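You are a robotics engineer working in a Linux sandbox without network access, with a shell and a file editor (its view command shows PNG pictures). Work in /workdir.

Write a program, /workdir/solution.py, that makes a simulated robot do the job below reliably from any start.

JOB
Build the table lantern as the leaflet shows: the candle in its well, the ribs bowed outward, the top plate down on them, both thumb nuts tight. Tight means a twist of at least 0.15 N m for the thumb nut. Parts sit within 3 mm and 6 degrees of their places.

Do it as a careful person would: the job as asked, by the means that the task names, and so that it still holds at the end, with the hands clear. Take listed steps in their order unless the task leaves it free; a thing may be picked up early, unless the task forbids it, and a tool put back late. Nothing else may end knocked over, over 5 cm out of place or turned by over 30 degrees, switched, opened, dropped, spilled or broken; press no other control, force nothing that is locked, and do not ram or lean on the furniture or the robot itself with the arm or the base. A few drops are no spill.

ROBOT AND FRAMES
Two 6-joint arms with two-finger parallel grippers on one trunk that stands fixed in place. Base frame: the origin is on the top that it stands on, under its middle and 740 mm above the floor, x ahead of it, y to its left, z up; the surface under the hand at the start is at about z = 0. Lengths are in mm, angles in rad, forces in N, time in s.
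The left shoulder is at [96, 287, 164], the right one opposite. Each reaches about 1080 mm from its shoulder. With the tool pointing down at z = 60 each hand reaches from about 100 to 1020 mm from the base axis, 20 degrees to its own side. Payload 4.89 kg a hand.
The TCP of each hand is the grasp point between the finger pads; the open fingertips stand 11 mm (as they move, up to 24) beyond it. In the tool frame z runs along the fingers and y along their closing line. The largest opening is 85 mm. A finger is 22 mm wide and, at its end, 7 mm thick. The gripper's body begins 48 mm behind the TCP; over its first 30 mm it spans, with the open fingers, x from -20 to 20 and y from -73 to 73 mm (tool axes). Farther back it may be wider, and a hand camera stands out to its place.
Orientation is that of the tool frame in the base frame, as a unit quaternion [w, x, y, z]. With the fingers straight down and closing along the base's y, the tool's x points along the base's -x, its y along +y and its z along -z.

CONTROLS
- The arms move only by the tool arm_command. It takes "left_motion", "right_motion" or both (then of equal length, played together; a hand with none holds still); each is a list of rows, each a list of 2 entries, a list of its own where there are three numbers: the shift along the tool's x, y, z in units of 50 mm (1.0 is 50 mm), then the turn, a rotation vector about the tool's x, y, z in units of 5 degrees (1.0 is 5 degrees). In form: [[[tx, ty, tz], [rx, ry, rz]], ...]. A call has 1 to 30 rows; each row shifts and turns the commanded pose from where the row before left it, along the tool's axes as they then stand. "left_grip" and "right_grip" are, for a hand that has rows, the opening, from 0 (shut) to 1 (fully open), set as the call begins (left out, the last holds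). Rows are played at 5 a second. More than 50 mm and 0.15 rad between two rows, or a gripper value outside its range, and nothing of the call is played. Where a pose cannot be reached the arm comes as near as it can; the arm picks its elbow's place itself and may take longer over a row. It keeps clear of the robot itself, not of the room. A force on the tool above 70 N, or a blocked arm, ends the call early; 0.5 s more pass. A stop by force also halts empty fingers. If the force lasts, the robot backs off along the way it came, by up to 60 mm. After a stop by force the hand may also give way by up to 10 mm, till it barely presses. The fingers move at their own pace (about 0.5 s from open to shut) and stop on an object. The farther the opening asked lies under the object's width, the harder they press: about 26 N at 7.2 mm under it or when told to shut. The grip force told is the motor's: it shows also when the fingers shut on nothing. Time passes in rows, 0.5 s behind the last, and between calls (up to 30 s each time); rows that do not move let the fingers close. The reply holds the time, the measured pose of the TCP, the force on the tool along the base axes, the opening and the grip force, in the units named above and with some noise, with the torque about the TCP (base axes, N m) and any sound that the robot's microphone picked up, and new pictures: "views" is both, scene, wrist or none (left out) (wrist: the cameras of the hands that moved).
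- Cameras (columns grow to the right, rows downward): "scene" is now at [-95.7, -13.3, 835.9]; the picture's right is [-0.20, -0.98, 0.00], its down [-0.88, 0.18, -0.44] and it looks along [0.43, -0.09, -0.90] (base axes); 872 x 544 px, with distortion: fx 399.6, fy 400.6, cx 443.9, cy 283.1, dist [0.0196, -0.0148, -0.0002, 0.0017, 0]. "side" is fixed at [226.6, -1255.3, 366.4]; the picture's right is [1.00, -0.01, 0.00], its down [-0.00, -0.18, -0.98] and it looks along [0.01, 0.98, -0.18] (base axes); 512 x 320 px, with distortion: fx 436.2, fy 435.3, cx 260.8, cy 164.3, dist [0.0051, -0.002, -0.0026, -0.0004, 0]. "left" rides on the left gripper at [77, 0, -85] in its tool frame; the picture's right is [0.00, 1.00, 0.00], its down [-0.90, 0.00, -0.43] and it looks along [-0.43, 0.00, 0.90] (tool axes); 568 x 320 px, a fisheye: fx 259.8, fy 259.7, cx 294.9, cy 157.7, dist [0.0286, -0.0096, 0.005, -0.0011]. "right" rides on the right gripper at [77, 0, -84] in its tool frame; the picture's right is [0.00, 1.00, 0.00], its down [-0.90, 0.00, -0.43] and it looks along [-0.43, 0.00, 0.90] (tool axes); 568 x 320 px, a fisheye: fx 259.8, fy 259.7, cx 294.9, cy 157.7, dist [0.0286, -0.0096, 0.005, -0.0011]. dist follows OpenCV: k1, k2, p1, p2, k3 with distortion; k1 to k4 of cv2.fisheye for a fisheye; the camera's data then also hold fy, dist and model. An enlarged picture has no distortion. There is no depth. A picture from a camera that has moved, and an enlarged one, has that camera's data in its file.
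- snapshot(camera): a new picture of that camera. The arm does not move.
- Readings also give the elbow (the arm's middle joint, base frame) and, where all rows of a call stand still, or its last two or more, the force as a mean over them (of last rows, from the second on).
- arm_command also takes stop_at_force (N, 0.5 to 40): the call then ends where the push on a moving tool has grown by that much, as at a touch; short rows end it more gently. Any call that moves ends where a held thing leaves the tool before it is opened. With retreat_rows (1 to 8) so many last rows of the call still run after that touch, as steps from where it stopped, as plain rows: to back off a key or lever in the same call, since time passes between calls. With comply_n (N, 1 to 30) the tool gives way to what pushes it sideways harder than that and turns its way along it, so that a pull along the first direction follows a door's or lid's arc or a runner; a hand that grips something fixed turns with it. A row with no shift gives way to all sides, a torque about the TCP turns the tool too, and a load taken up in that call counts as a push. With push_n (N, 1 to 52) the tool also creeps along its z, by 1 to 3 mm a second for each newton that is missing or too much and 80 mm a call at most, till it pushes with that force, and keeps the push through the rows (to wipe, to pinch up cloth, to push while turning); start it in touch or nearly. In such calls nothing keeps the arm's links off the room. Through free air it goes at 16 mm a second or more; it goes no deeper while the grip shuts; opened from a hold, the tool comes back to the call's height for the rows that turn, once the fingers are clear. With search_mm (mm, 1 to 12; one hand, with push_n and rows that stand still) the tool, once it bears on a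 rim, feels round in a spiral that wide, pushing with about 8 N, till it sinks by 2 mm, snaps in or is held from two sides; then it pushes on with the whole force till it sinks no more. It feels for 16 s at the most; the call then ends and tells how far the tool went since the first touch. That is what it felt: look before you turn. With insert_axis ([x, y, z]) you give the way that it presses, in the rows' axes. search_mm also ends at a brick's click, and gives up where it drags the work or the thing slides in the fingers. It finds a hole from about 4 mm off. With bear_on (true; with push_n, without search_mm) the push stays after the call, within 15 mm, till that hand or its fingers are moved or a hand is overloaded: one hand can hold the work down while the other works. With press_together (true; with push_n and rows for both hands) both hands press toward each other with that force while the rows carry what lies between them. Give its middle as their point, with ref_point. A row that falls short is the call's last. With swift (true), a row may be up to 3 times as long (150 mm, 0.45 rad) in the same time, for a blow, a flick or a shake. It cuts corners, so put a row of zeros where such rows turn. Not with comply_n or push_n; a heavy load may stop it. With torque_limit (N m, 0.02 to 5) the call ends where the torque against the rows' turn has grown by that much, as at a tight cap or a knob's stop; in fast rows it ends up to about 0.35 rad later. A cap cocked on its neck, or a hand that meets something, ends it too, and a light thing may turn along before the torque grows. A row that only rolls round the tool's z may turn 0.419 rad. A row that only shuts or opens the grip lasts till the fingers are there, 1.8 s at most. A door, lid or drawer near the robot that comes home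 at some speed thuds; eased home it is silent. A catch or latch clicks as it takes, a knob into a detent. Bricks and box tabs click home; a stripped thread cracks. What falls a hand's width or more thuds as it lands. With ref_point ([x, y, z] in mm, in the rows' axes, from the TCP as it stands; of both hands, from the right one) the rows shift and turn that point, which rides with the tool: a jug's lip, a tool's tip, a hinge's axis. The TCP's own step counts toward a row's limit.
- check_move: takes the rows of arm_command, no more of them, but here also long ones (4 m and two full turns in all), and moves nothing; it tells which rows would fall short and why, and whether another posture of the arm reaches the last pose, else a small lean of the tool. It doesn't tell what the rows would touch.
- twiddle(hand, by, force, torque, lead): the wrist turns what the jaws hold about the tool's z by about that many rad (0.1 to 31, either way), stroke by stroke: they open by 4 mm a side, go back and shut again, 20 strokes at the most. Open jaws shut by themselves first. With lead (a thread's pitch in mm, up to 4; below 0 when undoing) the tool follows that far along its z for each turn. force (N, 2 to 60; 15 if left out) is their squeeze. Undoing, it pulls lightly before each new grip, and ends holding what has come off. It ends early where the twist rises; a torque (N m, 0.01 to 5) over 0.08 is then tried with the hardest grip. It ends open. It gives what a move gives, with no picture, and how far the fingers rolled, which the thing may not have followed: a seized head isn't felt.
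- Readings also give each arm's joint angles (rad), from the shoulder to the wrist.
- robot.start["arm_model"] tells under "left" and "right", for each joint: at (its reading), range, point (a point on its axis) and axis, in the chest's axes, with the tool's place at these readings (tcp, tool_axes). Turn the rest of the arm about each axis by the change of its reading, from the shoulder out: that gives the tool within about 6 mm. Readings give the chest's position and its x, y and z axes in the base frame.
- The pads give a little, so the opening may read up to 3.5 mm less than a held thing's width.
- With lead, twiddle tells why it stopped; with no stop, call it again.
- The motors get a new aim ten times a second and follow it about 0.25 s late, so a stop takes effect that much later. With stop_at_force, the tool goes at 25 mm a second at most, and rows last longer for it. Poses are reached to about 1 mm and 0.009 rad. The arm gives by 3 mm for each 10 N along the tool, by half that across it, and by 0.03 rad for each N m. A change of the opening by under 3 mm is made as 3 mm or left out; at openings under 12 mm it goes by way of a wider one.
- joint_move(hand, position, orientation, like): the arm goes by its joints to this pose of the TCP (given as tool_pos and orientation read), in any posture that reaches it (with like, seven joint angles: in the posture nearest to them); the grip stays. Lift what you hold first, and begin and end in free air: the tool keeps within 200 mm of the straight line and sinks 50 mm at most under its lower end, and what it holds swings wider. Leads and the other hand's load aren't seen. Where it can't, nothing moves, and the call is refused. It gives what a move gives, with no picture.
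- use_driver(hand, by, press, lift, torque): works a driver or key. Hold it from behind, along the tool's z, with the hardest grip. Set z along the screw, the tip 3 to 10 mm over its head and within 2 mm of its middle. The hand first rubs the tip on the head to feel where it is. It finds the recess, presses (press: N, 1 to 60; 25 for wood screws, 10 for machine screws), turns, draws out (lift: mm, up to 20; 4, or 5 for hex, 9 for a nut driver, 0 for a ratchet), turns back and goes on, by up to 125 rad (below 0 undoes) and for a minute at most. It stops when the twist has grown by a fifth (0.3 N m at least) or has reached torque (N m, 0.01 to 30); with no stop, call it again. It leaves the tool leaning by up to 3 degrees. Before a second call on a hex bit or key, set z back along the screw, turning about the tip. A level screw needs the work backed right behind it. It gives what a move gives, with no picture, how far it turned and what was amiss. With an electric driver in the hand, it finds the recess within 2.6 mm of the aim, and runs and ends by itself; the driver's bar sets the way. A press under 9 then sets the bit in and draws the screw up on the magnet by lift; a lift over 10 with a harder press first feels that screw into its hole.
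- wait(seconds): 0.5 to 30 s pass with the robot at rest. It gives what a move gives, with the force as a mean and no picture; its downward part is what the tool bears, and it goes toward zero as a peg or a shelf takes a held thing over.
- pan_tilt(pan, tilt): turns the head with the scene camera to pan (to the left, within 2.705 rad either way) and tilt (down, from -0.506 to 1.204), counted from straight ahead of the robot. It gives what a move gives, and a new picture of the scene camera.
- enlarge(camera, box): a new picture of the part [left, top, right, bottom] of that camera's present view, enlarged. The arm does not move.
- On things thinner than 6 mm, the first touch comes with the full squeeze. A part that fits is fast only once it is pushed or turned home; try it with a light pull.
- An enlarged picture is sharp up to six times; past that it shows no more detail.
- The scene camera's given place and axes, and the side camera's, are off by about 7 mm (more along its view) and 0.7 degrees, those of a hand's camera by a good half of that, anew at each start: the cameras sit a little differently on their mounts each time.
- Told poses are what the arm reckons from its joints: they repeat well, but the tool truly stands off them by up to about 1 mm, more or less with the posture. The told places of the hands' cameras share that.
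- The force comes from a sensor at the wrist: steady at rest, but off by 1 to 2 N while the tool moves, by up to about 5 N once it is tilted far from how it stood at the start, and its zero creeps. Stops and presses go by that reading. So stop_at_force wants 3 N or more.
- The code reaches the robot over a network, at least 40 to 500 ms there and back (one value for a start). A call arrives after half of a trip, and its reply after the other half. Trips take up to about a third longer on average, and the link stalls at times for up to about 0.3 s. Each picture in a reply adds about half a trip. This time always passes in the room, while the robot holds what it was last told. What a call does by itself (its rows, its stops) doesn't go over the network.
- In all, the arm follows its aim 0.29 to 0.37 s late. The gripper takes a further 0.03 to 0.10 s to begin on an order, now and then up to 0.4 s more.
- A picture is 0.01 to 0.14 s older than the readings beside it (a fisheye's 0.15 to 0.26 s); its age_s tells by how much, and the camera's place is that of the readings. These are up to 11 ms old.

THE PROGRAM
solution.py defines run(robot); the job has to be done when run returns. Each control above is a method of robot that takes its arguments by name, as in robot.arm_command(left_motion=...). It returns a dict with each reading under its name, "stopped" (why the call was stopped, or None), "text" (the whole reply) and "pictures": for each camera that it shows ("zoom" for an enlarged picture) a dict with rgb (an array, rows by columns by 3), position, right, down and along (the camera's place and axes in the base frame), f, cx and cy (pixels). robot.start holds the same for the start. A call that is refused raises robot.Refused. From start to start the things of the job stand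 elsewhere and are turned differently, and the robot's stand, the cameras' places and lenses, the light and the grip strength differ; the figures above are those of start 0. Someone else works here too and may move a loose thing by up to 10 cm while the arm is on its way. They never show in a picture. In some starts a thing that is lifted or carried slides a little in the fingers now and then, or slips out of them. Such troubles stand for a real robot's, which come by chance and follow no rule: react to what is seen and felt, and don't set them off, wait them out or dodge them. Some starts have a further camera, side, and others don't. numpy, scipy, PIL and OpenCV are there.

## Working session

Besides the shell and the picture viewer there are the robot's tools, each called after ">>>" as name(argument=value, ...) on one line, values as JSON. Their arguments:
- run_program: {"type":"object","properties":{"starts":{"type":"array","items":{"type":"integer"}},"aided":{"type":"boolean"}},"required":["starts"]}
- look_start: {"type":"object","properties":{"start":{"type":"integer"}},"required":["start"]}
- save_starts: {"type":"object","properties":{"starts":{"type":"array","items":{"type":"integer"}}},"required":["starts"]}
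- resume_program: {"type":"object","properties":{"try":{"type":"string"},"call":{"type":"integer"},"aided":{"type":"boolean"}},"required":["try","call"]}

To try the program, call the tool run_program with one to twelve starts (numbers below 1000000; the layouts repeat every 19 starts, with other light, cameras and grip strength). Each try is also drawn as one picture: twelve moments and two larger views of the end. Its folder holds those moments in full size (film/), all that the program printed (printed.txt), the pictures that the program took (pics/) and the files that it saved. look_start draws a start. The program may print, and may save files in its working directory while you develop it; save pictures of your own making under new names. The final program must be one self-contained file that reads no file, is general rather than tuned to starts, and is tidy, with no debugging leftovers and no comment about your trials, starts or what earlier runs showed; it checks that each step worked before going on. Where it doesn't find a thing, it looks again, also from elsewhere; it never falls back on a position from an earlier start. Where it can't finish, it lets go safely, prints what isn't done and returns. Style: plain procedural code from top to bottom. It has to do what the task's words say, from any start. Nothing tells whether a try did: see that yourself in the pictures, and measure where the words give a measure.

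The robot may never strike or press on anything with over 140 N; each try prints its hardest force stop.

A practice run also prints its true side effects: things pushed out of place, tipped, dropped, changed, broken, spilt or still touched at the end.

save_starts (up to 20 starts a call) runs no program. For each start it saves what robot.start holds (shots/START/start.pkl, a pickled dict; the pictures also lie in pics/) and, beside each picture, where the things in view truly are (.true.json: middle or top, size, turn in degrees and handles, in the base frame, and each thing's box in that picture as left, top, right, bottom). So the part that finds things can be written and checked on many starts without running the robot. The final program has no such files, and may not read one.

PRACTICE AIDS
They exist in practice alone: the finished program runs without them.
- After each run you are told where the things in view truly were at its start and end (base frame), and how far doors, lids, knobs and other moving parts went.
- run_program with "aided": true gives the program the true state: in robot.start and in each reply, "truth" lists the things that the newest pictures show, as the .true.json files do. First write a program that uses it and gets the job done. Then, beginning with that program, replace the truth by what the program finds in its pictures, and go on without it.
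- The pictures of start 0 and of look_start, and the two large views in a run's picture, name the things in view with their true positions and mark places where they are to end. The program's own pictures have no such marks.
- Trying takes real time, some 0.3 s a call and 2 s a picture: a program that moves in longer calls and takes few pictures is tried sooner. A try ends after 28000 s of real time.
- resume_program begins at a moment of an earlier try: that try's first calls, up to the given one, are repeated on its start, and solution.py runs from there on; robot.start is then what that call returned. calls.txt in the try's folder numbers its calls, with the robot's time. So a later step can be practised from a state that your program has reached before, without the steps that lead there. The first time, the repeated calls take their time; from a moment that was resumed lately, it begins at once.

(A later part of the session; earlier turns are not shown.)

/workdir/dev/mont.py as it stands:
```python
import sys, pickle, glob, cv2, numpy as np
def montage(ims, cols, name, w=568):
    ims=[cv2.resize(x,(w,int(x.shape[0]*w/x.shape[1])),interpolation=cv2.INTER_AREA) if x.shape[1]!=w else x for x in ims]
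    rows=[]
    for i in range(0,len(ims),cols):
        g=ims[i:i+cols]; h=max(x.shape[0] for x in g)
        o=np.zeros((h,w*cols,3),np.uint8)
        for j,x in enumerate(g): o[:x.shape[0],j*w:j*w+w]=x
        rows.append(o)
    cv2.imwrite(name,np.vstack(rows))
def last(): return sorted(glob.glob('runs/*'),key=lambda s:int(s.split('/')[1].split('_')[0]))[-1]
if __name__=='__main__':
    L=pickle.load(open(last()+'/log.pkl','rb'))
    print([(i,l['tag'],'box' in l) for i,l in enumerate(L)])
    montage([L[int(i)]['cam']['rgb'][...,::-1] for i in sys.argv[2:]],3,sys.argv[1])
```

```bash
cd /workdir && sed -n 1,300p src/p5_do.py
```

```text
# ---------------------------------------------------------------- choosing a grasp

ENTRY = {'rib': TENON, 'top': ROD_TOP - BASE_TOP - RIB_HEIGHT, 'candle': BASE_TOP - WELL_FLOOR,
         'nut': ROD_TOP - PLATE_TOP}                             # how far it goes in, or down the rods
PROUD = {'rib': 2.5, 'top': 2.5, 'candle': 2.5, 'nut': 9}        # how far above its seat it may stay when put
LOOK_FROM = {'rib': 75, 'top': 130, 'candle': 110, 'nut': 60}    # how far behind its grasp the hand looks at it
NUT_GRASP = shift(z=29) @ turn(z=np.pi / 12) @ DOWN


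def opening(kind, grasp):
    return grip_width(kind, grasp) + {'rib': 11, 'top': 24, 'candle': 16, 'nut': 14}[kind]


def usual_grasps(kind):
    """Ways to take a standing part from above: the tool's pose in the part's frame."""
    if kind == 'rib':
        return [shift(out, 0, RIB_HEIGHT - depth) @ DOWN for out, depth in ((20, 15), (20, 10), (14, 2), (8, -7))]
    if kind == 'top':
        return [shift(z=36) @ turn(z=yaw) @ DOWN for yaw in (-np.pi / 2, np.pi / 2)]
    return [turn(z=yaw) @ (shift(z=40) @ DOWN if kind == 'candle' else above(NUT_GRASP, -3)) for yaw in ALL_ROUND]


def pinches(kind):
    """Where fingers can shut on a part: a point between them, their closing line, and how far they reach below the point."""
    if kind == 'rib':
        heights = np.array([5, 15, 30, 45, 56, 75, 90, 105, 115])
        middles = rib_line(0, heights)
        across = unit(np.cross([0, 1, 0], rib_line(0, heights + 1) - middles))
        return ([(middle, [0, 1, 0], reach) for middle in middles for reach in (5, 14)]
                + [(middle, line, reach) for middle, line in zip(middles, across) for reach in (2, 8)])
    if kind == 'top':
        return [([0, 0, 36], [1, 0, 0], 24)]
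    if kind == 'candle':
        return [([0, 0, z], line, reach) for line in polygon(1, 12)[:6] for z, reach in ((32, 15), (25, 8), (25, 4))]
    return [([0, 0, 10.5], line, reach) for line in polygon(1, 24)[1:12:2] for reach in (3.3, 8.5)]


def other_grasps(kind, pose):
    """Ways to take a part however it lies, also with the hand aslant."""
    grasps = []
    for point, line, reach in pinches(kind):
        for y in np.outer([1, -1], pose[:3, :3] @ line):
            z = unit(y[2] * y - UP)
            steep = shift(*apply(pose, point))
            steep[:3, :3] = np.c_[np.cross(y, z), y, z]
            for tilt in (0, 0.4, -0.4, 0.8, -0.8) if abs(y[2]) < 0.75 else ():
                aside = -11 * tilt / 0.8   # the more aslant, the more it is the finger's corner that reaches down
                grasp = inverse(pose) @ steep @ shift(z=reach - (11 - abs(aside)) * abs(np.sin(tilt))) @ turn(y=tilt)
                grasps.append(grasp @ shift(-aside, 0, -finger_tip(grip_width(kind, grasp))))
    return grasps


def covered(name, seat):
    """Whether another part lies in this one's way into the seat."""
    own = placed(things['base']['pose'] @ seat, BALLS[things[name]['kind']])
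    others = [placed(thing['pose'], BALLS[thing['kind']]) for other, thing in things.items() if other != name and 'seat' not in thing]
    return any((cdist(own[:, :2], balls[:, :2]) - own[:, 3:] - balls[:, 3]).min() < 0 for balls in others if balls[:, 2].max() > BASE_TOP)


def lifted(kind, pose, distance):
    """Where the hand goes with a part that it has taken: back along the fingers with a small one, straight up with the others."""
    return (behind if kind in ('nut', 'candle') else above)(pose, distance)


def room_to_take(hand, name, grasp):
    """The hand's clearance close to the part, provided that the rest of the way there and back is free."""
    kind, goal = things[name]['kind'], things[name]['pose'] @ grasp
    near = [goal, behind(goal, 20), behind(goal, 45), lifted(kind, goal, 30)]
    spare = rooms_at(hand, [*near, behind(goal, LOOK_FROM[kind]), lifted(kind, goal, 60)], opening(kind, grasp), skip=[name])
    return spare.min() if spare[len(near):].min() > 1 else -1000


def room_to_put(hand, name, grasp, seats):
    """The hand's clearance at each seat (in the base's frame). Parts are put only with the hand about upright."""
    if grasp[2, 2] > -0.93:
        return np.full(len(seats), -1000)
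    goals = things['base']['pose'] @ np.array(seats) @ grasp
    spare = rooms_at(hand, goals, opening(things[name]['kind'], grasp), (0, 30, 80), skip=[name])
    return np.where([covered(name, seat) for seat in seats], -1000, spare)


def righting_tilt(grasp):
    """The hand's tilt about its closing line at which a part in this grasp is upright."""
    return np.arctan2(grasp[2, 0], -grasp[2, 2])


def passable(kind, grasp):
    """Whether the other hand can take the part over: a rib, if this grasp leaves its top free."""
    return kind == 'rib' and grasp[2, 3] + finger_tip(6) * grasp[2, 2] < 65


def best_to_put(hand, name, seats):
    """The usual grasp with which this hand can best put the part, and its clearance then."""
    options = [(grasp, room_to_put(hand, name, grasp, seats).max()) for grasp in usual_grasps(things[name]['kind'])]
    return max(options, key=lambda option: min(option[1], 6) - option[0][2, 3] / 4 + 100 * (option[1] > 1))


def grasp_merit(hand, name, grasp, needed, seats, other_can_put):
    """How good it is to take the part like this. A grasp that needs changing before the part is put counts less."""
    kind, goal = things[name]['kind'], things[name]['pose'] @ grasp
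    take_room = room_to_take(hand, name, grasp)
    if take_room < needed:
        return -np.inf
    lowest = goal[2, 3] + finger_tip(0) * goal[2, 2] - 11 * abs(goal[2, 0])
    merit = min(take_room / 3, 5, 3 * take_room) - (lowest - things[name]['pose'][2, 3]) / 2 - effort(hand, behind(goal, 75))[0] / 2
    put_room = room_to_put(hand, name, grasp, seats).max()
    if put_room > 1 and (kind != 'nut' or grasp[2, 2] < -0.99):
        return merit + min(put_room, 6)
    if kind != 'rib':
        return merit - 20 - 15 * righting_tilt(grasp)**2
    if passable(kind, grasp):
        return merit - 50 + 30 * other_can_put + 10 * goal[2, 2]**2 - abs(grasp[2, 3] - 45) / 10
    return -np.inf if standing(things[name]['pose']) else merit - 80


def choose(kind, seats, whim):
    """The hand, the part and the grasp to take next. The larger the whim, the more the choice is left to chance."""
    fallen = [name for name in loose(kind) if not standing(things[name]['pose'])]
    upright = [name for name in loose(kind) if name not in fallen]
    rounds = [(fallen, True, 1), (upright, False, 1), (loose(kind), True, 1), (loose(kind), True, -24)]   # at last, into the margins
    can_put = {hand: kind == 'rib' and best_to_put(hand, loose(kind)[0], vacant(kind))[1] > 1 for hand in HANDS}
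    for names, aslant, needed in rounds:
        options = [(grasp_merit(hand, name, grasp, needed, seats, can_put[OTHER[hand]]) + whim * dice.normal(), hand, name, grasp)
                   for name in names for hand in HANDS
                   for grasp in (other_grasps(kind, things[name]['pose']) if aslant else usual_grasps(kind))]
        for merit, hand, name, grasp in sorted(options, key=lambda option: -option[0])[:8]:
            goal = things[name]['pose'] @ grasp
            if merit > -np.inf and plan(hand, behind(goal, LOOK_FROM[kind]), [goal, lifted(kind, goal, 60)], opening(kind, grasp)):
                return hand, name, grasp
    raise Trouble(f'neither hand can get at the {kind}')


# ---------------------------------------------------------------- taking and putting

def align(robot, hand, goal, tool=None, point=(0, 0, 0)):
    """Nudges the hand until a point of the tool's frame stands where it is to be at the goal pose."""
    for _ in range(5):
        pose = tool_pose(hand)
        if tool is not None:
            pose[:3, :3] = tool[:3, :3]
        error = apply(goal, point) - apply(pose, point)
        if (abs(error) < [0.55, 0.55, 0.9]).all():
            break
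        slide(robot, hand, shift(*error * 0.8) @ arms[hand]['aim'], 10)


def grab(robot, hand, name, grasp):
    """Goes to a part, looks at it and shuts the fingers on it."""
    arm, kind = arms[hand], things[name]['kind']
    goal, width = things[name]['pose'] @ grasp, opening(kind, grasp)
    set_fingers(robot, hand, width)
    passed = arms[OTHER[hand]]['load'] == name
    go(robot, hand, behind(goal, LOOK_FROM[kind]), [goal] if passed else [goal, lifted(kind, goal, 60)], alone=passed)
    examine(robot, hand, name)
    planned, goal = goal, things[name]['pose'] @ grasp
    expected, spare = rooms_at(hand, [planned, goal], width, backs=(20, 50), skip=[name])
    if spare < min(expected - 2, 0):
        raise Trouble(f'no room to take the {name}')
    slide(robot, hand, behind(goal, 50))
    align(robot, hand, behind(goal, 50))
    if slide(robot, hand, behind(arm['aim'], -50), 8, stop_at_force=10) and apart(tool_pose(hand), goal)[0] > 3:
        things[name]['lost'] = True
        raise Trouble(f'the fingers met something on the way to the {name}')
    set_fingers(robot, hand, 0)
    hold = inverse(tool_pose(hand)) @ things[name]['pose']
    arm.update(load=name, hold=shift(y=-(hold @ grasp)[1, 3]) @ hold, mishaps=0)


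def take(robot, hand, name, grasp):
    grab(robot, hand, name, grasp)
    check_load(robot, hand)
    for distance, step in ((15, 4), (45, 15)):
        slide(robot, hand, lifted(things[name]['kind'], arms[hand]['aim'], distance), step)


def let_go(robot, hand):
    """Opens the fingers round the part, and draws them off it."""
    arm = arms[hand]
    kind = things[arm['load']]['kind']
    arm['load'] = None
    set_fingers(robot, hand, opening(kind, inverse(arm['hold'])))
    slide(robot, hand, behind(arm['aim'], 40), 10)
    slide(robot, hand, behind(arm['aim'], LOOK_FROM[kind] - 40))


def line_up(robot, hand, seat):
    """Brings the part to just above where it enters its seat (in the base's frame)."""
    arm = arms[hand]
    name = arm['load']
    kind = things[name]['kind']

    def goal(height):
        pose = things['base']['pose'] @ seat @ inverse(arm['hold'])
        if rooms_at(hand, pose, grip_width(kind, inverse(arm['hold'])), skip=[name])[0] < -1:
            raise Trouble(f'no room to put the {name} as it sits in the fingers')
        return above(pose, ENTRY[kind] + height)

    for height in (8, 2):
        check_load(robot, hand)
        examine_lantern(robot, hand)
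        slide(robot, hand, goal(height), 10)
    tool = check_load(robot, hand)
    align(robot, hand, goal(2), tool, arm['hold'][:3, 3])


def put(robot, hand, seat):
    """Lowers the part into its seat until it is felt and seen to be in."""
    arm = arms[hand]
    name = arm['load']
    kind = things[name]['kind']
    goal = above(things['base']['pose'] @ seat, ENTRY[kind]) @ inverse(arm['hold'])
    beside = [above(goal, 45) @ shift(y=aside) for aside in (9, -9)]   # from where the seat shows next to the part
    go(robot, hand, beside[np.minimum(rooms_at(hand, beside, arm['width'], load=load_balls(hand)), 8).argmax()], [goal])
    for offset in ((0, 0), (0, 0), (1.8, 0), (-1.8, 0), (0, 1.5), (0, -1.5), (3.5, 0), (-3.5, 0)):
        line_up(robot, hand, seat @ shift(*offset))
        touched = slide(robot, hand, above(arm['aim'], -ENTRY[kind] - 10), 1.5, stop_at_force=6)
        check_load(robot, hand)
        height = things[name]['pose'][2, 3] - seat[2, 3]
        if touched and height < PROUD[kind]:
            return
        slide(robot, hand, above(arm['aim'], ENTRY[kind] + 20 - height), 5)
    raise Trouble(f'the {name} does not go home')


def take_note_of_seat(name):
    """Counts a part as installed if, as last seen, it sits in a vacant seat."""
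    thing = things[name]
    kind = thing['kind']
    placing = inverse(things['base']['pose']) @ thing['pose']
    for seat in vacant(kind):
        off = inverse(seat) @ placing
        turned = abs(yaw_of(nearest_turn(off, kind, np.eye(4))))
        if np.hypot(*off[:2, 3]) < 2.5 and abs(off[2, 3]) < PROUD[kind] and off[2, 2] > np.cos(0.08) and (turned < 0.08 or kind == 'nut'):
            thing['seat'] = seat @ shift(z=off[2, 3]) @ turn(z=yaw_of(off)) if kind == 'nut' else seat
            thing['pose'] = things['base']['pose'] @ thing['seat']
            return


def check_seat(robot, hand, name):
    """Makes sure that a part that was let go sits in its seat."""
    thing = things[name]
    thing['lost'] = True
    examine_lantern(robot, hand)
    thing['pose'], sure = measure(robot, hand, name, [2, 2, 3, 0.03, 0.03, 0.03], 2)
    if sure:
        thing['lost'] = False
        take_note_of_seat(name)
    if 'seat' not in thing:
        raise Trouble(f'the {name} does not sit right')


# ---------------------------------------------------------------- changing a grasp

def open_space(hand, points, skip=()):
    """How far each point is from anything else, from the walls and from the table's edges."""
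    balls = obstacles(hand, None, skip)
    return np.c_[cdist(points, balls[:, :3]) - balls[:, 3], room['walls'] - points[:, :2], points[:, :2] - TABLE[::2]].min(1)


def ways_to_set_down(hand):
    """The tool's poses with the part resting at the origin, each with the turn that the hand wants for taking it again:
    upright if the part can stand and the grasp allows it, or else lying."""
    arm = arms[hand]
    kind = things[arm['load']]['kind']
    upright = righting_tilt(inverse(arm['hold']))
    outer = np.vstack([placed(arm['hold'], BALLS[kind]), with_radius(rectangle(22, arm['width'], finger_tip(0)), 0)])
    for tilt in (upright, upright - np.sign(upright) * np.pi / 2, 0)[kind == 'rib':]:
        if abs(tilt) < 1.25:
            tool = turn(y=tilt) @ DOWN
            balls = placed(tool, outer)
            yield (shift(*-balls[:, :2].mean(0), -(balls[:, 2] - balls[:, 3]).min()) @ tool,
                   turn(y=-tilt - np.clip(upright - tilt, -0.8, 0.8) * (kind != 'rib')))


def set_down(robot, hand):
    """Sets the part down on a free spot of the table, if possible where a hand that can put it has room to take it again."""
    arm = arms[hand]
    name = arm['load']
    kind = things[name]['kind']
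    load, width = placed(arm['hold'], BALLS[kind]), opening(kind, inverse(arm['hold']))
    takers = [each for each in HANDS if best_to_put(each, name, vacant(kind))[1] > 1] or HANDS
    middle = things['base']['pose'][:3, 3]
    spots = ground((120, 520, middle[1] - 330, middle[1] + 330), 25, 0).reshape(-1, 3)
    merits = np.minimum(open_space(hand, spots), SIZE[kind] + 100) - 0.1 * np.linalg.norm(spots - [330, middle[1], 0], axis=1)
    for needed in (5, -np.inf):
        for tool, again in ways_to_set_down(hand):
            for index in np.argsort(3 * dice.normal(size=len(spots)) - merits)[:100]:
                goals = np.array([shift(*spots[index]) @ turn(z=yaw) @ tool for yaw in ALL_ROUND])
                later = np.max([rooms_at(each, above(goals @ again, 15), width, (0, 60), [LOOK_FROM[kind]], [name]) for each in takers], 0)
                spare = rooms_at(hand, goals, width, (6, 60), (40, LOOK_FROM[kind]), [name], load) - 1000 * (later < needed)
                goal = goals[(np.minimum(spare, 20) + later.clip(0, 10) - effort(hand, goals)).argmax()]
                routes = spare.max() > 8 and plan(hand, above(goal, 60), [above(goal, 6)])
                if routes:
                    drive(robot, routes)
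                    slide(robot, hand, above(goal, -40), 3, stop_at_force=5)
                    things[name]['lost'] = True
                    return let_go(robot, hand)
    raise Trouble(f'nowhere to set the {name} down')
```

```bash
cd /workdir && sed -n 300,570p src/p5_do.py
```

```text
def hand_over(robot, giver):
    """Passes a rib to the other hand, which takes it by its top."""
    taker, name = OTHER[giver], arms[giver]['load']
    held = inverse(arms[giver]['hold'])
    grasp = best_to_put(taker, name, vacant('rib'))[0]
    between = unit(held[:3, 2] + grasp[:3, 2])
    tipped = turn(*unit(np.cross(UP, between)) * np.arccos(-between[2])) @ shift(-16, 0, -RIB_HEIGHT / 2)
    middle = things['base']['pose'][:3, 3]
    spots = np.vstack([ground((230, 480, middle[1] - 300, middle[1] + 301), 75, z).reshape(-1, 3) for z in (130, 220, 310)])
    poses = np.array([shift(*point) @ turn(z=yaw) @ tipped for point in spots for yaw in ALL_ROUND])
    poses = poses[rooms_at(taker, poses @ grasp, 17, (0, 40), [LOOK_FROM['rib']], [name]) > 12]
    poses = poses[rooms_at(giver, poses @ held, 33, backs=[LOOK_FROM['rib']], load=load_balls(giver)) > 12]
    merits = (np.minimum(np.linalg.norm(poses[:, :2, 3] - middle[:2], axis=1), 200) - poses[:, 2, 3]) / 60
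    merits += 0.3 * dice.normal(size=len(poses)) - effort(giver, poses @ held) / 2
    for pose in poses[np.argsort(-merits)]:
        joints = joints_for(taker, [behind(pose @ grasp, back) for back in (0, 40, LOOK_FROM['rib'])])
        spare = clearance(taker, joints, arm_balls(giver, joints_for(giver, pose @ held)[0]), 17)
        routes = (spare > [0, 12, 12]).all() and plan(giver, pose @ held)
        if routes:
            drive(robot, routes)
            check_load(robot, giver)
            grab(robot, taker, name, grasp)
            if not holds(taker):
                raise Trouble(f'the {taker} hand has missed the {name}')
            let_go(robot, giver)
            check_load(robot, taker)
            return
    raise Trouble(f'the hands cannot meet to pass the {name}')


def install(robot, whim, kind):
    """Takes a part of this kind and puts it into a vacant seat, or changes the grasp on it first."""
    seats = vacant(kind, SEATS[kind][:3] if kind == 'rib' else None) or vacant(kind)   # the ribs of one side come first
    if not any(arms[hand]['load'] for hand in HANDS):
        take(robot, *choose(kind, seats, whim))
    hand = next(hand for hand in HANDS if arms[hand]['load'])
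    arm = arms[hand]
    name, grasp = arm['load'], inverse(arm['hold'])
    if arm['mishaps'] > 1 or room_to_put(hand, name, grasp, seats).max() <= 0:
        seats = vacant(kind)
    spare = room_to_put(hand, name, grasp, seats)
    if arm['mishaps'] < 3 and spare.max() > 0:
        merits = np.minimum(spare, 6) - effort(hand, things['base']['pose'] @ np.array(seats) @ grasp) / 10
        put(robot, hand, seats[(merits + (spare > 0) * whim * dice.random(len(seats))).argmax()])
        let_go(robot, hand)
        check_seat(robot, hand, name)
    elif arm['mishaps'] < 3 and passable(kind, grasp) and best_to_put(OTHER[hand], name, seats)[1] > 1:
        hand_over(robot, hand)
    else:
        set_down(robot, hand)
        find_again(robot, name)


# ---------------------------------------------------------------- the nuts

def note_nut(name, pose):
    """Takes the height and the turn of a nut on its rod from this pose."""
    thing = things[name]
    placing = inverse(things['base']['pose']) @ pose
    thing['seat'] = shift(*thing['seat'][:2, 3], placing[2, 3]) @ turn(z=yaw_of(placing))
    thing['pose'] = things['base']['pose'] @ thing['seat']


def grip_nut(robot, hand, name, like):
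    """Shuts the fingers on two flats of a nut that is on its rod, with the hand turned about like this."""
    thing = things[name]
    pose, sure = measure(robot, hand, name, [2, 2, 3, 0.01, 0.01, 0.2], 2)
    if not sure:
        things['top']['lost'] = True
        things[name] = dict(kind='nut', pose=thing['pose'], lost=True)
        raise Trouble(f'cannot see the {name} on its rod')
    note_nut(name, pose)
    thing['pose'] = level(pose)
    carry_along(name)
    goal = nearest_turn(thing['pose'], 'nut', like @ inverse(NUT_GRASP)) @ NUT_GRASP
    slide(robot, hand, goal, 10)
    align(robot, hand, goal)
    set_fingers(robot, hand, 0)
    if abs(readings[hand + '_width'] - grip_width('nut', NUT_GRASP)) > 4:
        raise Trouble(f'the fingers have missed the {name}')


def free_stroke(hand, name):
    """The longest run of poses through which this hand can roll while it holds the nut."""
    joints = joints_for(hand, things[name]['pose'] @ NUT_GRASP)[0]
    poses = posture(hand, [[*joints[:5], arms[hand]['side'] * roll] for roll in np.linspace(-2.6, 2.85, 21)])[0]
    free = rooms_at(hand, poses, 39, (0, 60), skip=[name]) > 1
    return poses[max((piece[free[piece]] for piece in np.split(np.arange(len(free)), np.flatnonzero(~free))), key=len)]


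def screw_down(robot, whim, name):
    """Screws a nut down its rod, stroke by stroke, until it meets the top plate."""
    thing = things[name]
    strokes = {hand: free_stroke(hand, name) for hand in HANDS}
    hand = max(HANDS, key=lambda hand: len(strokes[hand]) - effort(hand, thing['pose'] @ NUT_GRASP)[0] + 3 * whim * dice.normal())
    if len(strokes[hand]) < 6:
        raise Trouble(f'no room to turn the {name}')
    arm, (first, last) = arms[hand], wrist_roll(hand, strokes[hand][[0, -1]])
    set_fingers(robot, hand, 39)
    go(robot, hand, above(strokes[hand][0], 60), strokes[hand][::2])
    examine_lantern(robot, hand)
    for _ in range(int(75 / (last - first))):
        grip_nut(robot, hand, name, arm['aim'])
        hold, near = inverse(tool_pose(hand)) @ thing['pose'], thing['pose'][2, 3] < PLATE_TOP + 1.7
        stopped = roll_to(robot, hand, last, 0.15 if near else 0.3, push_n=3 if near else 6, torque_limit=0.1)
        note_nut(name, tool_pose(hand) @ hold)
        set_fingers(robot, hand, 39)
        if stopped and near:
            thing['down'] = True
            slide(robot, hand, above(arm['aim'], 60), 15)
            return examine_lantern(robot, hand)
        slide(robot, hand, above(arm['aim'], 2))
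        roll_to(robot, hand, first)
    raise Trouble(f'the {name} does not run down')


def working_poses(name, whim):
    """The best way to tighten a nut: the hand that turns it, the poses of its stroke, and the pose
    (in the base's frame) in which the other hand's shut fingers, aslant, stand just over a corner of the base."""
    tips = np.array([turn(z=corner) @ shift(60, 0, BASE_TOP + 18) @ turn(z=heading) @ turn(y=tilt) @ DOWN @ turn(z=spin)
                     for corner in np.radians([60, 120, 240, 300]) for heading in (0, 0.25, -0.25) for tilt in (0.55, 0.75, 0.95)
                     for spin in ALL_ROUND[::3]])
    levers, rests = np.linalg.norm(tips[:, :2, 3] - things[name]['seat'][:2, 3], axis=1), behind(tips, finger_tip(0))
    poses, options = things['base']['pose'] @ rests, []
    for hand in HANDS:
        other, stroke = OTHER[hand], free_stroke(hand, name)
        alone = rooms_at(other, poses, 0, backs=(30, 60, 100))
        free = np.flatnonzero(alone > 3)
        joints = joints_for(other, [poses[free], behind(poses[free], 100)])
        spare = np.array([clearance(other, joints, arm_balls(hand, each), 0).reshape(2, -1).min(0) for each in joints_for(hand, stroke)])
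        merits = alone[free].clip(0, 10) + levers[free] / 3 - effort(other, poses[free]) + 5 * whim * dice.normal(size=len(free))
        for first in range(len(stroke) - 8):
            gaps = spare[first:first + 9].min(0)
            options += [(merits[k] + min(gaps[k], 40) / 2, hand, stroke[first:first + 9], rests[free[k]]) for k in np.flatnonzero(gaps > 5)]
    if not options:
        raise Trouble(f'the hands cannot both get at the {name}')
    return max(options, key=lambda option: option[0])[1:]


def twist_tight(robot, hand, name, like):
    """Twists the nut until it withstands well over the torque that counts as tight."""
    for twist in (0.24, 0.24, 0.24, 0.2, 0.2, 0.17):
        grip_nut(robot, hand, name, like)
        reply = note(robot.twiddle(hand=hand, by=1.5, lead=PITCH, torque=twist, force=60))
        arms[hand].update(aim=tool_pose(hand), width=readings[hand + '_width'])
        set_fingers(robot, hand, 39)
        slide(robot, hand, above(arms[hand]['aim'], 60), 15)
        if 'rose to the torque asked for' in reply['text'].lower() + (reply['stopped'] or ''):
            return
    raise Trouble(f'the {name} does not get tight')


def tighten(robot, whim, name):
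    """One hand bears on the base, so that the lantern cannot turn, while the other tightens the nut."""
    thing = things[name]
    for hand in HANDS:
        set_fingers(robot, hand, 39)
    hand, stroke, rest = working_poses(name, whim)
    other = OTHER[hand]
    set_fingers(robot, other, 0)
    planned = things['base']['pose'] @ rest
    moves = [(hand, above(stroke[0], 60), stroke[::2]), (other, behind(planned, 100), [planned])]
    go(robot, *moves[whim % 2])
    go(robot, *moves[1 - whim % 2], alone=True)
    examine_lantern(robot, hand)
    rest = things['base']['pose'] @ rest
    slide(robot, other, rest, 15)
    try:
        if not slide(robot, other, above(rest, -19), 2, stop_at_force=5):
            raise Trouble('the fingers do not find the base')
        slide(robot, other, above(arms[other]['aim'], -9), 1)
        twist_tight(robot, hand, name, stroke[1])
        thing['tight'] = True
    finally:
        slide(robot, other, above(arms[other]['aim'], 16), 4)
        slide(robot, other, behind(arms[other]['aim'], 100), 20)


# ---------------------------------------------------------------- the job

def free_hands(robot):
    """Notes what has been dropped, opens the empty hands and lifts both."""
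    for hand in HANDS:
        arm = arms[hand]
        if arm['load'] and not holds(hand):
            things[arm['load']]['lost'] = True
            arm['load'] = None
        if not arm['load'] and readings[hand + '_gripper_force'] > 5 and readings[hand + '_width'] > 2:
            set_fingers(robot, hand, min(readings[hand + '_width'] + 14, 85))
    for hand in sorted(HANDS, key=lambda hand: arms[hand]['load'] is not None):
        arm = arms[hand]
        if not arm['load'] and arm['aim'][2, 2] > -0.95 and rooms_at(hand, behind(arm['aim'], 50), arm['width'])[0] > 0:
            slide(robot, hand, behind(arm['aim'], 50), 15)
        rise(robot, hand, min(arm['aim'][2, 3] + 180, 280))
        if not arm['load'] and clearance(hand, joints_now(hand), obstacles(hand, joints_now(OTHER[hand])), 85)[0] > 10:
            set_fingers(robot, hand, 85)


def recover(robot):
    """After a mishap: frees the hands, and finds whatever has been dropped or moved."""
    free_hands(robot)
    for hand in HANDS:
        arms[hand]['mishaps'] += 1
    held = [arms[hand]['load'] for hand in HANDS]
    for name in [name for name in things if things[name].get('lost') and name not in held]:
        find_again(robot, name)
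        if 'seat' not in things[name]:
            take_note_of_seat(name)


def clear_away(robot, _):
    """Sets down whatever is still held, and takes the hands clear."""
    for thing in things.values():
        thing['lost'] = False
    free_hands(robot)
    for hand in HANDS:
        if arms[hand]['load']:
            set_down(robot, hand)
            return False
        rise(robot, hand, 380)
    return True


def persist(robot, step, *arguments):
    """Repeats a step until it says that it is done, and puts things right after each mishap. Returns whether it is done.
    Each step takes a whim, which grows with the attempts and makes it vary its choices."""
    upset = False
    for attempt in range(16):
        try:
            if upset:
                recover(robot)
            upset = False
            if step(robot, max(attempt - 1, 0), *arguments):
                return True
        except (Trouble, robot.Refused, ValueError) as trouble:
            print(trouble)
            upset = True
    return False


def to_do():
    """The steps that are left, in the leaflet's order: words for each, its function and what it deals with."""
    steps = []
    for kind in ('candle', 'rib', 'top', 'nut'):
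        seated = sum(thing['kind'] == kind and 'seat' in thing for thing in things.values())
        steps += [(f'putting in {kind} {index + 1} of {PARTS[kind]}', install, kind) for index in range(seated, PARTS[kind])]
    for words, step, mark in (('screwing down', screw_down, 'down'), ('tightening', tighten, 'tight')):
        steps += [(f'{words} {name}', step, name) for name in ('nut 1', 'nut 2') if mark not in things.get(name, {})]
    return steps


def make_headway(robot, whim, left):
    """Does the next step, unless fewer than so many are left. Returns whether that is so by then."""
    if len(to_do()) >= left:
        _, step, subject = to_do()[0]
        step(robot, whim, subject)
    return len(to_do()) < left


def run(robot):
    get_ready(robot)
    going = persist(robot, survey)
    while going and to_do():
        going = persist(robot, make_headway, len(to_do()))
    persist(robot, clear_away)
    print('Not done: ' + ', '.join(step[0] for step in to_do()) if to_do() else 'The lantern is built.')
```

```bash
cd /workdir && ls runs/068_start1003 | head; ls runs/068_start1003/pics | head -150 | tr '\n' ' '; cat runs/068_start1003/printed.txt; cat dev/off.py; cat dev/debug.py
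```

```text
calls.txt
film
film.png
pics
printed.txt
solution.py
000_left.json 000_left.png 000_right.json 000_right.png 000_scene.json 000_scene.png 000_side.json 000_side.png 003_left.json 003_left.png 004_right.json 004_right.png 007_left.json 007_left.png 009_zoom.json 009_zoom.png 010_right.json 010_right.png 013_zoom.json 013_zoom.png 014_right.json 014_right.png 016_zoom.json 016_zoom.png 017_right.json 017_right.png 020_zoom.json 020_zoom.png 021_right.json 021_right.png 023_zoom.json 023_zoom.png 024_right.json 024_right.png 028_zoom.json 028_zoom.png 029_left.json 029_left.png 032_zoom.json 032_zoom.png 033_left.json 033_left.png 035_zoom.json 035_zoom.png 036_left.json 036_left.png 039_zoom.json 039_zoom.png 040_left.json 040_left.png 042_zoom.json 042_zoom.png 043_left.json 043_left.png 047_zoom.json 047_zoom.png 052_zoom.json 052_zoom.png 058_zoom.json 058_zoom.png 059_zoom.json 059_zoom.png 061_zoom.json 061_zoom.png 062_zoom.json 062_zoom.png 065_zoom.json 065_zoom.png 070_zoom.json 070_zoom.png 075_zoom.json 075_zoom.png 076_zoom.json 076_zoom.png 080_zoom.json 080_zoom.png 084_zoom.json 084_zoom.png 090_zoom.json 090_zoom.png 091_zoom.json 091_zoom.png 093_zoom.json 093_zoom.png 094_zoom.json 094_zoom.png 097_zoom.json 097_zoom.png 105_zoom.json 105_zoom.png 107_zoom.json 107_zoom.png 108_zoom.json 108_zoom.png 111_zoom.json 111_zoom.png 112_zoom.json 112_zoom.png 114_zoom.json 114_zoom.png 122_zoom.json 122_zoom.png 124_zoom.json 124_zoom.png 125_zoom.json 125_zoom.png 128_zoom.json 128_zoom.png 129_zoom.json 129_zoom.png 131_zoom.json 131_zoom.png 139_zoom.json 139_zoom.png 141_zoom.json 141_zoom.png 142_zoom.json 142_zoom.png 144_zoom.json 144_zoom.png 145_zoom.json 145_zoom.png 148_zoom.json 148_zoom.png 155_zoom.json 155_zoom.png 158_zoom.json 158_zoom.png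 159_zoom.json 159_zoom.png 161_zoom.json 161_zoom.png 162_zoom.json 162_zoom.png 164_zoom.json 164_zoom.png 172_zoom.json 172_zoom.png 174_zoom.json 174_zoom.png 175_zoom.json 175_zoom.png 177_zoom.json 177_zoom.png 178_zoom.json 178_zoom.png 181_zoom.json 181_zoom.png 185_zoom.json 185_zoom.png the rib 5 does not go home
The lantern is built.
import sys, pickle, glob, cv2, numpy as np, time, types
np.set_printoptions(suppress=True, precision=2, linewidth=200)
S = types.ModuleType('S')
src = ''.join(open(f).read() for f in sorted(glob.glob('/workdir/src/p*.py')))
exec(compile(src, 'src', 'exec'), S.__dict__)
sys.path.insert(0, '/workdir/dev')
from mont import montage
def load(run):
    L = pickle.load(open(glob.glob(f'/workdir/runs/{run}*')[0] + '/log.pkl', 'rb'))
    stream = glob.glob(f'/workdir/runs/{run}*')[0] + '/log.stream'
    if 'fits' not in L:
        L['fits'], L['spots'], V = [], [], {}
        with open(stream, 'rb') as f:
            while f.peek(1):
                tag, n, e = pickle.load(f)
                if tag == 'view': e['rgb'] = cv2.imdecode(e.pop('png'), 1); V[n] = e
                else: e['views'] = [V[i] for i in e['views']]; L[tag].append(e)
    for k in ('arms', 'room', 'things'):
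        getattr(S, k).clear(); getattr(S, k).update(L[k])
    return L
def use(e):
    for h in S.HANDS: S.arms[h]['mount'] = e['mount'][h]
    if 'room' in e:
        S.room.clear(); S.room.update({k: (dict(v) if isinstance(v, dict) else np.copy(v)) for k, v in e['room'].items()})
def ps(T): return '(%.1f %.1f %.1f|%.1f t%.1f)' % (*T[:3, 3], np.degrees(S.yaw_of(T)), np.degrees(np.arccos(np.clip(abs(T[2, 2]), 0, 1))))
def show(m): return ' '.join('%.2f(%d %d|%d)' % (s, *p[:2, 3], np.degrees(S.yaw_of(p))) for s, p in m)
def draw(view, kind, pose, balls=np.zeros((0, 4)), size=568):
    im = np.ascontiguousarray(view['rgb'][..., ::-1]); k = size / im.shape[1]
    im = cv2.resize(im, None, fx=k, fy=k, interpolation=cv2.INTER_CUBIC)
    f = S.find_edges(view, S.eye_of(view), S.EDGES[kind], pose, balls, 0.6)
    if f is not None:
        px = S.project(view, S.apply(pose, f[0])); ok = f[4] & (abs(((px - f[1]) * f[2]).sum(1) / f[3]) < 0.3)
        for p, o in zip(px, ok): cv2.circle(im, tuple(np.round(((p + 0.5) * k - 0.5) * 16).astype(int)), 20, (0, 255, 0) if o else (0, 0, 255), -1, cv2.LINE_AA, 4)
    return im
import copy
def state(L, call):
    for d,v in zip((S.arms,S.things,S.room,S.readings), copy.deepcopy(L['states'][call])): d.clear(); d.update(v)


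# ================= development logging (not part of the program)
import pickle, copy, time as _time, traceback as _tb
np.set_printoptions(suppress=True, precision=2, linewidth=200)
_states = {}
_log = open('log.txt', 'w', buffering=1)
class _Store:
    '''keeps entries on disk; each picture once'''
    seen = {}
    def __init__(s, tag): s.tag, s.n = tag, 0
    def __len__(s): return s.n
    def append(s, e):
        vs = []
        for v in e['views']:
            if '_id' not in v:
                v['_id'] = _Store.seen['n'] = _Store.seen.get('n', 0) + 1
                pickle.dump(('view', v['_id'], dict({k: x for k, x in v.items() if k not in ('tones', 'rgb')}, png=cv2.imencode('.png', v['rgb'])[1])), _disk)
            vs.append(v['_id'])
        pickle.dump((s.tag, s.n, dict(e, views=vs)), _disk); _disk.flush(); s.n += 1
_disk = open('log.stream', 'wb')
_fits, _spots = _Store('fits'), _Store('spots')
_depth, _calls, _scores, _quiet, _truth = [0], [0], [], [0], {}
def _p(*a): print('%4d %4.0f' % (_calls[0], readings.get('clock', 0)) + ' ' * _depth[0], *a, file=_log)
def _ps(T): return '(%.1f %.1f %.1f|%.1f t%.1f)' % (*T[:3, 3], np.degrees(yaw_of(T)), np.degrees(np.arccos(np.clip(abs(T[2, 2]), 0, 1))))
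def _short(a):
    if isinstance(a, np.ndarray): return _ps(a) if a.shape == (4, 4) else str(a) if a.size < 7 else '..'
    if isinstance(a, (list, tuple)): return '[' + ' '.join(map(_short, a)) + ']' if len(a) < 7 else '[%d]' % len(a)
    if isinstance(a, (float, np.floating)): return '%.2f' % a
    if isinstance(a, (str, int, bool, np.bool_)) or a is None: return str(a)
    return ''
def _trace(name):
    f = globals().get(name)
    if f is None: return
    def g(*a, **k):
        if name in DUMP_STATE: _states[_calls[0]] = copy.deepcopy(({h: dict(a, lens=dict(a['lens'], rgb=None)) for h, a in arms.items()}, things, room, {k: v for k, v in readings.items() if k != 'truth'}))
        _p(name, *map(_short, a)); _depth[0] += 1
        try:
            r = f(*a, **k)
            if r is not None: _p('->', _short(r))
            return r
        except Trouble as e:
            if not hasattr(e, 'seen'): e.seen = 1; _p('TROUBLE', e)
            raise
        finally: _depth[0] -= 1
    globals()[name] = g
for _n in TRACE: _trace(_n)
_fit = fit_edges
def fit_edges(views, kind, guess, slack, reach, *a, **k):
    r = _fit(views, kind, guess, slack, reach, *a, **k)
    if _quiet[0] == 2: _tmp.append(dict(views=views, kind=kind, guess=guess, slack=slack, reach=reach, a=a, k=k, r=r, mount={h: arms[h]['mount'] for h in HANDS}))
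    if _quiet[0]: return r
    d = inverse(guess) @ r[0]
    _p('fit#%d' % len(_fits), kind, '%.2f' % r[1], _ps(r[0]), d[:3, 3], np.degrees(rotvec(d)))
    _fits.append(dict(views=views, kind=kind, guess=guess, slack=slack, reach=reach, a=a, k=k, r=r, mount={h: arms[h]['mount'] for h in HANDS}))
    return r
_spot = spot
def spot(views, kind, count, *a, **k):
    r = _spot(views, kind, count, *a, **k)
    _p('spot#%d' % len(_spots), kind, len(views))
    _scores[:] = [s for s, p in r]
    _spots.append(dict(views=list(views), kind=kind, count=count, a=a, room=copy.deepcopy(room), mount={h: arms[h]['mount'] for h in HANDS}))
    return r
_confirm = confirm
def confirm(views, kind, pose):
    _quiet[0] = 1; r = _confirm(views, kind, pose); _quiet[0] = 0
    sc = _scores.pop(0) if _scores else 0
    if sc + 2 * r[1] > LIKELY[kind] - 0.25: _p('  cand %.2f+%.2f=%.2f' % (sc, r[1], sc + 2 * r[1]), _ps(r[0]), '' if sc + 2 * r[1] > LIKELY[kind] else 'no')
    return r
_check = check_load
def check_load(robot, hand):
    _quiet[0] = 2; h0 = arms[hand]['hold']; _tmp.clear()
    try: return _check(robot, hand)
    finally:
        _quiet[0] = 0
        if _tmp:
            f = max(_tmp, key=lambda f: f['r'][1]); d = inverse(h0) @ arms[hand]['hold']
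            _p(' load#%d' % len(_fits), f['kind'], '%.2f (first %.2f)' % (f['r'][1], _tmp[0]['r'][1]), _ps(things[arms[hand]['load']]['pose']), d[:3, 3], np.degrees(rotvec(d)), 'SLID' if abs(d[2, 3]) > 2 else ''); _fits.append(f)
_tmp = []
_map = map_room
def map_room(views):
    _spots.append(dict(views=list(views), kind='room', room=copy.deepcopy(room), mount={h: arms[h]['mount'] for h in HANDS}))
    r = _map(views)
    _p('room#%d' % (len(_spots) - 1), room['walls'], [k[-1] for k in room['fixed'] if 'leaflet' in k], *['%.2f(%d %d|%d)' % (s, *p[:2, 3], np.degrees(yaw_of(p))) for s, p in r or []])
    return r
_play = play
def play(robot, hand, poses, **k):
    r = _play(robot, hand, poses, **k)
    if r or any('grip' not in x for x in k): _p('play', hand, k, _ps(tool_pose(hand)), 'short', (tool_pose(hand) - poses[-1])[:3, 3], 'F', readings[hand + '_ft_force'], 'w', readings[hand + '_width'], (r or '')[:150])
    return r
class _Robot:
    def __init__(s, robot): s.robot = robot; s.start = robot.start; s.Refused = robot.Refused
    def __getattr__(s, n):
        def f(**k):
            try: r = getattr(s.robot, n)(**k)
            finally: _calls[0] += 1
            if n in ('twiddle',) or 'search_mm' in k or 'torque_limit' in k:
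                h = k.get('hand') or ('left' if 'left_motion' in k else 'right'); _p(n, {a: b for a, b in k.items() if 'motion' not in a}, r[h + '_tool_pos'], 'roll', r[h + '_joint angles'][-1], 'F', r['left_ft_force'], r['right_ft_force'], 'T', r[h + '_wrist_torque'][2], r[h + '_gripper_force'], '|'.join(l for l in r['text'].split('\n') if not l.startswith(('left', 'right', 'chest', 'head', 'clock')))[:130])
            if 'truth' in r: _truth[_calls[0]] = r['truth']
            return r
        return f
_sift = sift
def sift(views, name, *a):
    r = _sift(views, name, *a); kind = things[name]['kind']; c = (r[1] @ shift(*MIDDLE[kind]))[:, :3, 3]
    _p('sift#%d' % len(_spots), len(views), *['%.2f(%d %d %d t%d)' % (r[0][k], *c[k], np.degrees(np.arccos(r[1][k, 2, 2].clip(-1, 1)))) for k in distinct(c, 30, 3)])
    _spots.append(dict(views=list(views), name=name, a=a, room=copy.deepcopy(room), things=copy.deepcopy(things), mount={h: arms[h]['mount'] for h in HANDS}, best=r[1][0]))
    return r
_make_out = make_out
def make_out(views, name, rough):
    _quiet[0] = 1
    try: r = _make_out(views, name, rough)
    finally: _quiet[0] = 0
    _p('made out#%d' % len(_fits), name, '%.2f' % r[1], _ps(r[0]), 'axis', r[0][:3, 2])
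    _fits.append(dict(views=views, rough=rough, name=name, things=copy.deepcopy(things), room=copy.deepcopy(room), kind=things[name]['kind'], r=r, a=(screens(name),), mount={h: arms[h]['mount'] for h in HANDS}))
    return r
_run = run
_calls[0] = globals().get('FIRST_CALL', 0)
def run(robot):
    t = _time.time()
    try: _run(_Robot(robot))
    except Exception: print('\n'.join(l[:150] for l in _tb.format_exc().split('\n') if '^^' not in l and '~~' not in l and ', in g' not in l and 'f(*a' not in l)[-500:], file=_log); print(_tb.format_exc().split('\n')[-2])
    _p('end; real', round(_time.time() - t), 'cpu', round(_time.process_time()), 'MB', __import__('resource').getrusage(0).ru_maxrss // 1024)
    pickle.dump(dict(arms=arms, room=room, things=things, calls=_calls[0], states=_states, truth=_truth), open('log.pkl', 'wb'))
```

```bash
cd /workdir && ls runs | tail -60 | tr '\n' ' '; ls dev tmp | tr '\n' ' '; sed -n 75,135p runs/068_start1003/calls.txt | cut -c1-220
```

```text
046_start172 047_start159 048_start159 049_start159 050_start159 051_start159 052_start159 053_start159 054_start159 055_start159 055_start173 055_start174 055_start175 056_start159 057_start159 058_start159 059_start159 060_start159 061_start159 062_start159 063_start159 064_start176 064_start177 064_start178 065_start159 066_start179 066_start180 066_start181 066_start182 066_start183 066_start184 066_start185 066_start186 066_start187 066_start189 066_start190 066_start191 067_start192 067_start193 067_start194 067_start195 067_start196 067_start197 067_start198 067_start200 067_start201 068_start1000 068_start1001 068_start1002 068_start1003 068_start1004 068_start1005 068_start1006 068_start1007 068_start1008 068_start1009 068_start1010 068_start1011 069_start1003 069_start1005 dev: build.sh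 debug.py e1.py e2.py e3.py e4.py e5.py e6.py e7.py e8.py e9.py fake.py fit0.py fits.py geo1.py geo2.py geo3.py lg.sh lib0.py mkstate.py mont.py off.py plan.py rect.py state.py t1.py t10.py t11.py t12.py t13.py t14.py t15.py t16.py t17.py t18.py t19.py t2.py t20.py t21.py t22.py t23.py t24.py t25.py t26.py t27.py t28.py t29.py t3.py t30.py t31.py t32.py t33.py t34.py t35.py t4.py t40.py t41.py t42.py t43.py t44.py t45.py t46.py t5.py t6.py t7.py t8.py t9.py t_maps.py t_wp.py x1.py x10.py x11.py x12.py x13.py x14.py x15.py x16.py x17.py x18.py x19.py x2.py x20.py x21.py x22.py x23.py x24.py x25.py x26.py x27.py x28.py x29.py x3.py x4.py x5.py x6.py x7.py x8.py x9.py xlib.py  tmp: a.png a.py b.png c.png e1.py e60.py e61.py e62.py e66.py e67.py e68.py ed.py fing.pkl fit0.pkl log.pkl log.txt m0.png m12.png m18.png m6.png nuts.pkl o1.txt q.py q2.py room_101.pkl room_102.pkl room_103.pkl room_104.pkl room_105.pkl room_106.pkl room_107.pkl room_108.pkl room_109.pkl room_110.pkl room_111.pkl room_112.pkl room_113.pkl room_114.pkl room_115.pkl room_116.pkl room_117.pkl room_118.pkl room_119.pkl room_120.pkl room_121.pkl room_122.pkl room_123.pkl room_124.pkl room_125.pkl room_126.pkl room_127.pkl room_128.pkl solution_066.py solution_068.py v.png 75 122.8 s enlarge
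76 124.9 s arm_command
77 125.0 s enlarge
78 126.2 s enlarge
79 128.0 s arm_command
80 128.0 s enlarge
81 130.2 s arm_command
82 131.7 s arm_command
83 133.3 s arm_command
84 134.8 s arm_command
85 136.3 s arm_command
86 137.6 s arm_command
87 137.7 s enlarge
88 140.0 s arm_command
89 140.1 s enlarge
90 141.2 s enlarge
91 142.3 s arm_command
92 142.5 s enlarge
93 143.5 s enlarge
94 145.0 s arm_command
95 145.1 s enlarge
96 147.4 s arm_command
97 148.8 s arm_command
98 150.3 s arm_command
99 151.7 s arm_command
100 153.1 s arm_command
101 154.4 s arm_command
102 154.5 s enlarge
103 156.8 s arm_command
104 156.9 s enlarge
105 157.9 s enlarge
106 159.3 s arm_command
107 159.4 s enlarge
108 160.3 s enlarge
109 161.9 s arm_command
110 161.9 s enlarge
111 164.2 s arm_command
112 165.7 s arm_command
113 167.1 s arm_command
114 168.6 s arm_command
115 170.1 s arm_command
116 171.3 s arm_command
117 171.3 s enlarge
118 173.8 s arm_command
119 173.9 s enlarge
120 175.0 s enlarge
121 176.2 s arm_command
122 176.2 s enlarge
123 177.1 s enlarge
124 178.6 s arm_command
125 178.7 s enlarge
126 181.1 s arm_command
127 182.5 s arm_command
128 183.9 s arm_command
129 185.3 s arm_command
130 186.7 s arm_command
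131 188.0 s arm_command
132 188.1 s enlarge
133 190.4 s arm_command
134 190.5 s enlarge
135 191.4 s enlarge
```

```bash
cd /workdir && grep -h "load#" runs/06[4-9]*/log.txt | wc -l; grep "SLID" runs/06[4-9]*/log.txt | sed 's/runs.//; s/.log.txt//' | tr -s ' ' | cut -c1-170; echo; grep -h "load#" runs/06[4-9]*/log.txt | awk '{for(i=1;i<=NF;i++) if($i ~ /^load#/){print $(i+1), int($(i+2)*10)/10}}' | sort | uniq -c
```

```text
1286
064_start177: 82 139 load#26 rib 0.85 (first 0.48) (298.8 68.1 69.7|-113.4 t1.8) [ 3.44 -0.04 -4.97] [-0.01 -1.76 -0.08] SLID
064_start177: 136 217 load#46 rib 0.88 (first 0.53) (359.4 134.0 69.9|6.6 t1.4) [ 2.09 -0.12 -5.12] [-0.07 -1.37 0.08] SLID
064_start177: 186 292 load#68 nut 1.00 (first 0.08) (312.3 167.9 204.7|-23.2 t0.6) [-0.1 -0.34 2.99] [-0.18 0. 0.03] SLID
066_start180: 241 347 load#86 top 0.86 (first 0.16) (211.8 26.7 192.2|48.2 t0.3) [ 0.08 0.15 -6.14] [0.24 0.28 0.05] SLID
066_start185: 159 289 load#49 rib 0.95 (first 0.62) (169.4 98.4 71.8|-156.0 t1.2) [ 1.92 -0.31 -3.45] [-0.19 -1.18 0.12] SLID
066_start186: 127 198 load#46 rib 0.95 (first 0.59) (248.4 97.8 71.5|129.5 t1.4) [ 1.6 0.04 -2.72] [ 0.02 -1.09 -0.14] SLID
066_start190: 75 130 load#26 rib 0.90 (first 0.57) (210.3 61.2 69.6|117.0 t1.4) [ 2.15 -0.36 -5.62] [-0.16 -1.32 -0.11] SLID
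066_start190: 208 341 load#76 rib 0.94 (first 0.49) (224.3 -26.6 62.9|-122.5 t0.4) [ 0.96 -0.26 -11.68] [-0.11 -0.36 0. ] SLID
066_start191: 311 544 load#85 rib 0.83 (first 0.36) (305.2 89.7 49.6|16.8 t5.7) [ 8.23 -0.11 -25.2 ] [-0.05 -5.58 -0.01] SLID
066_start191: 391 654 load#124 nut 1.00 (first 0.03) (209.7 18.9 205.3|16.2 t0.2) [-0.15 0.17 3.73] [-0.03 0.03 -0.06] SLID
067_start194: 78 155 load#18 candle 0.72 (first 0.11) (150.7 117.1 36.9|-123.5 t89.6) [ 0.17 0.11 -2.55] [-0.41 -1.08 -0.03] SLID
067_start196: 388 910 load#80 rib 0.95 (first 0.49) (360.2 134.8 61.8|6.4 t0.6) [ -0.02 -0.34 -13.05] [-0.18 0.53 -0.17] SLID
067_start197: 84 164 load#19 candle 0.91 (first 0.14) (276.5 70.9 58.3|176.4 t0.5) [ 0.07 -0.08 -4.82] [-0.07 -0.24 0.01] SLID
067_start197: 399 733 load#112 top 0.98 (first 0.14) (261.3 81.4 195.4|-33.7 t2.7) [ 0.04 -2.15 -7.27] [-2.52 0.11 0.01] SLID
067_start197: 418 772 load#118 top 0.93 (first 0.19) (263.5 83.2 190.7|-33.8 t3.6) [ 0.12 -1.57 -9.39] [-3.44 -0.04 -0. ] SLID
067_start198: 205 455 load#41 rib 0.95 (first 0.58) (283.4 -71.9 69.7|-121.8 t1.3) [ 1.96 -0.08 -5.02] [-0.03 -1.21 0.04] SLID
067_start198: 255 524 load#61 rib 0.94 (first 0.60) (252.0 -29.6 71.1|178.3 t1.0) [ 1.98 0.03 -3.21] [ 0.05 -1.09 0.03] SLID
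067_start198: 433 832 load#112 top 0.92 (first 0.75) (295.3 -20.5 200.2|148.4 t0.8) [-0.02 0.23 -2.33] [ 0.46 -0.03 -0.03] SLID
067_start198: 456 889 load#118 top 0.77 (first 0.16) (310.5 -29.3 196.3|-30.9 t1.0) [ 0.14 1.18 -7.09] [1.27 0.25 0.02] SLID
069_start1003: 49 82 load#16 candle 0.84 (first 0.15) (284.7 56.3 60.1|-80.0 t0.1) [ 0.05 0.17 -3.39] [-0.07 0.1 0.01] SLID
069_start1003: 75 120 load#26 rib 0.94 (first 0.44) (237.4 47.1 68.6|-170.3 t2.8) [ 3.62 0.38 -6.33] [ 0.24 -2.56 -0.08] SLID
069_start1003: 102 155 load#36 rib 0.95 (first 0.48) (277.5 13.2 66.2|-110.2 t2.2) [ 3.53 -0.12 -7.45] [-0.08 -2.34 0.04] SLID
069_start1003: 343 648 load#97 rib 0.84 (first 0.30) (330.6 26.2 49.9|-50.4 t5.3) [ 9.09 -0.28 -24.97] [-0.15 -5.35 -0.08] SLID
069_start1003: 368 687 load#107 top 0.78 (first 0.01) (288.2 54.6 185.9|99.6 t0.3) [ -0.05 -0.4 -15.8 ] [ 0.36 -0.06 -0.15] SLID

     10 candle 0.6
     31 candle 0.7
     80 candle 0.8
     10 candle 0.9
      2 nut 0.7
      6 nut 0.8
    197 nut 0.9
     55 nut 1
      3 rib 0.6
     15 rib 0.7
    104 rib 0.8
    631 rib 0.9
      2 top 0.6
     25 top 0.7
     61 top 0.8
     52 top 0.9
      2 top 1
```

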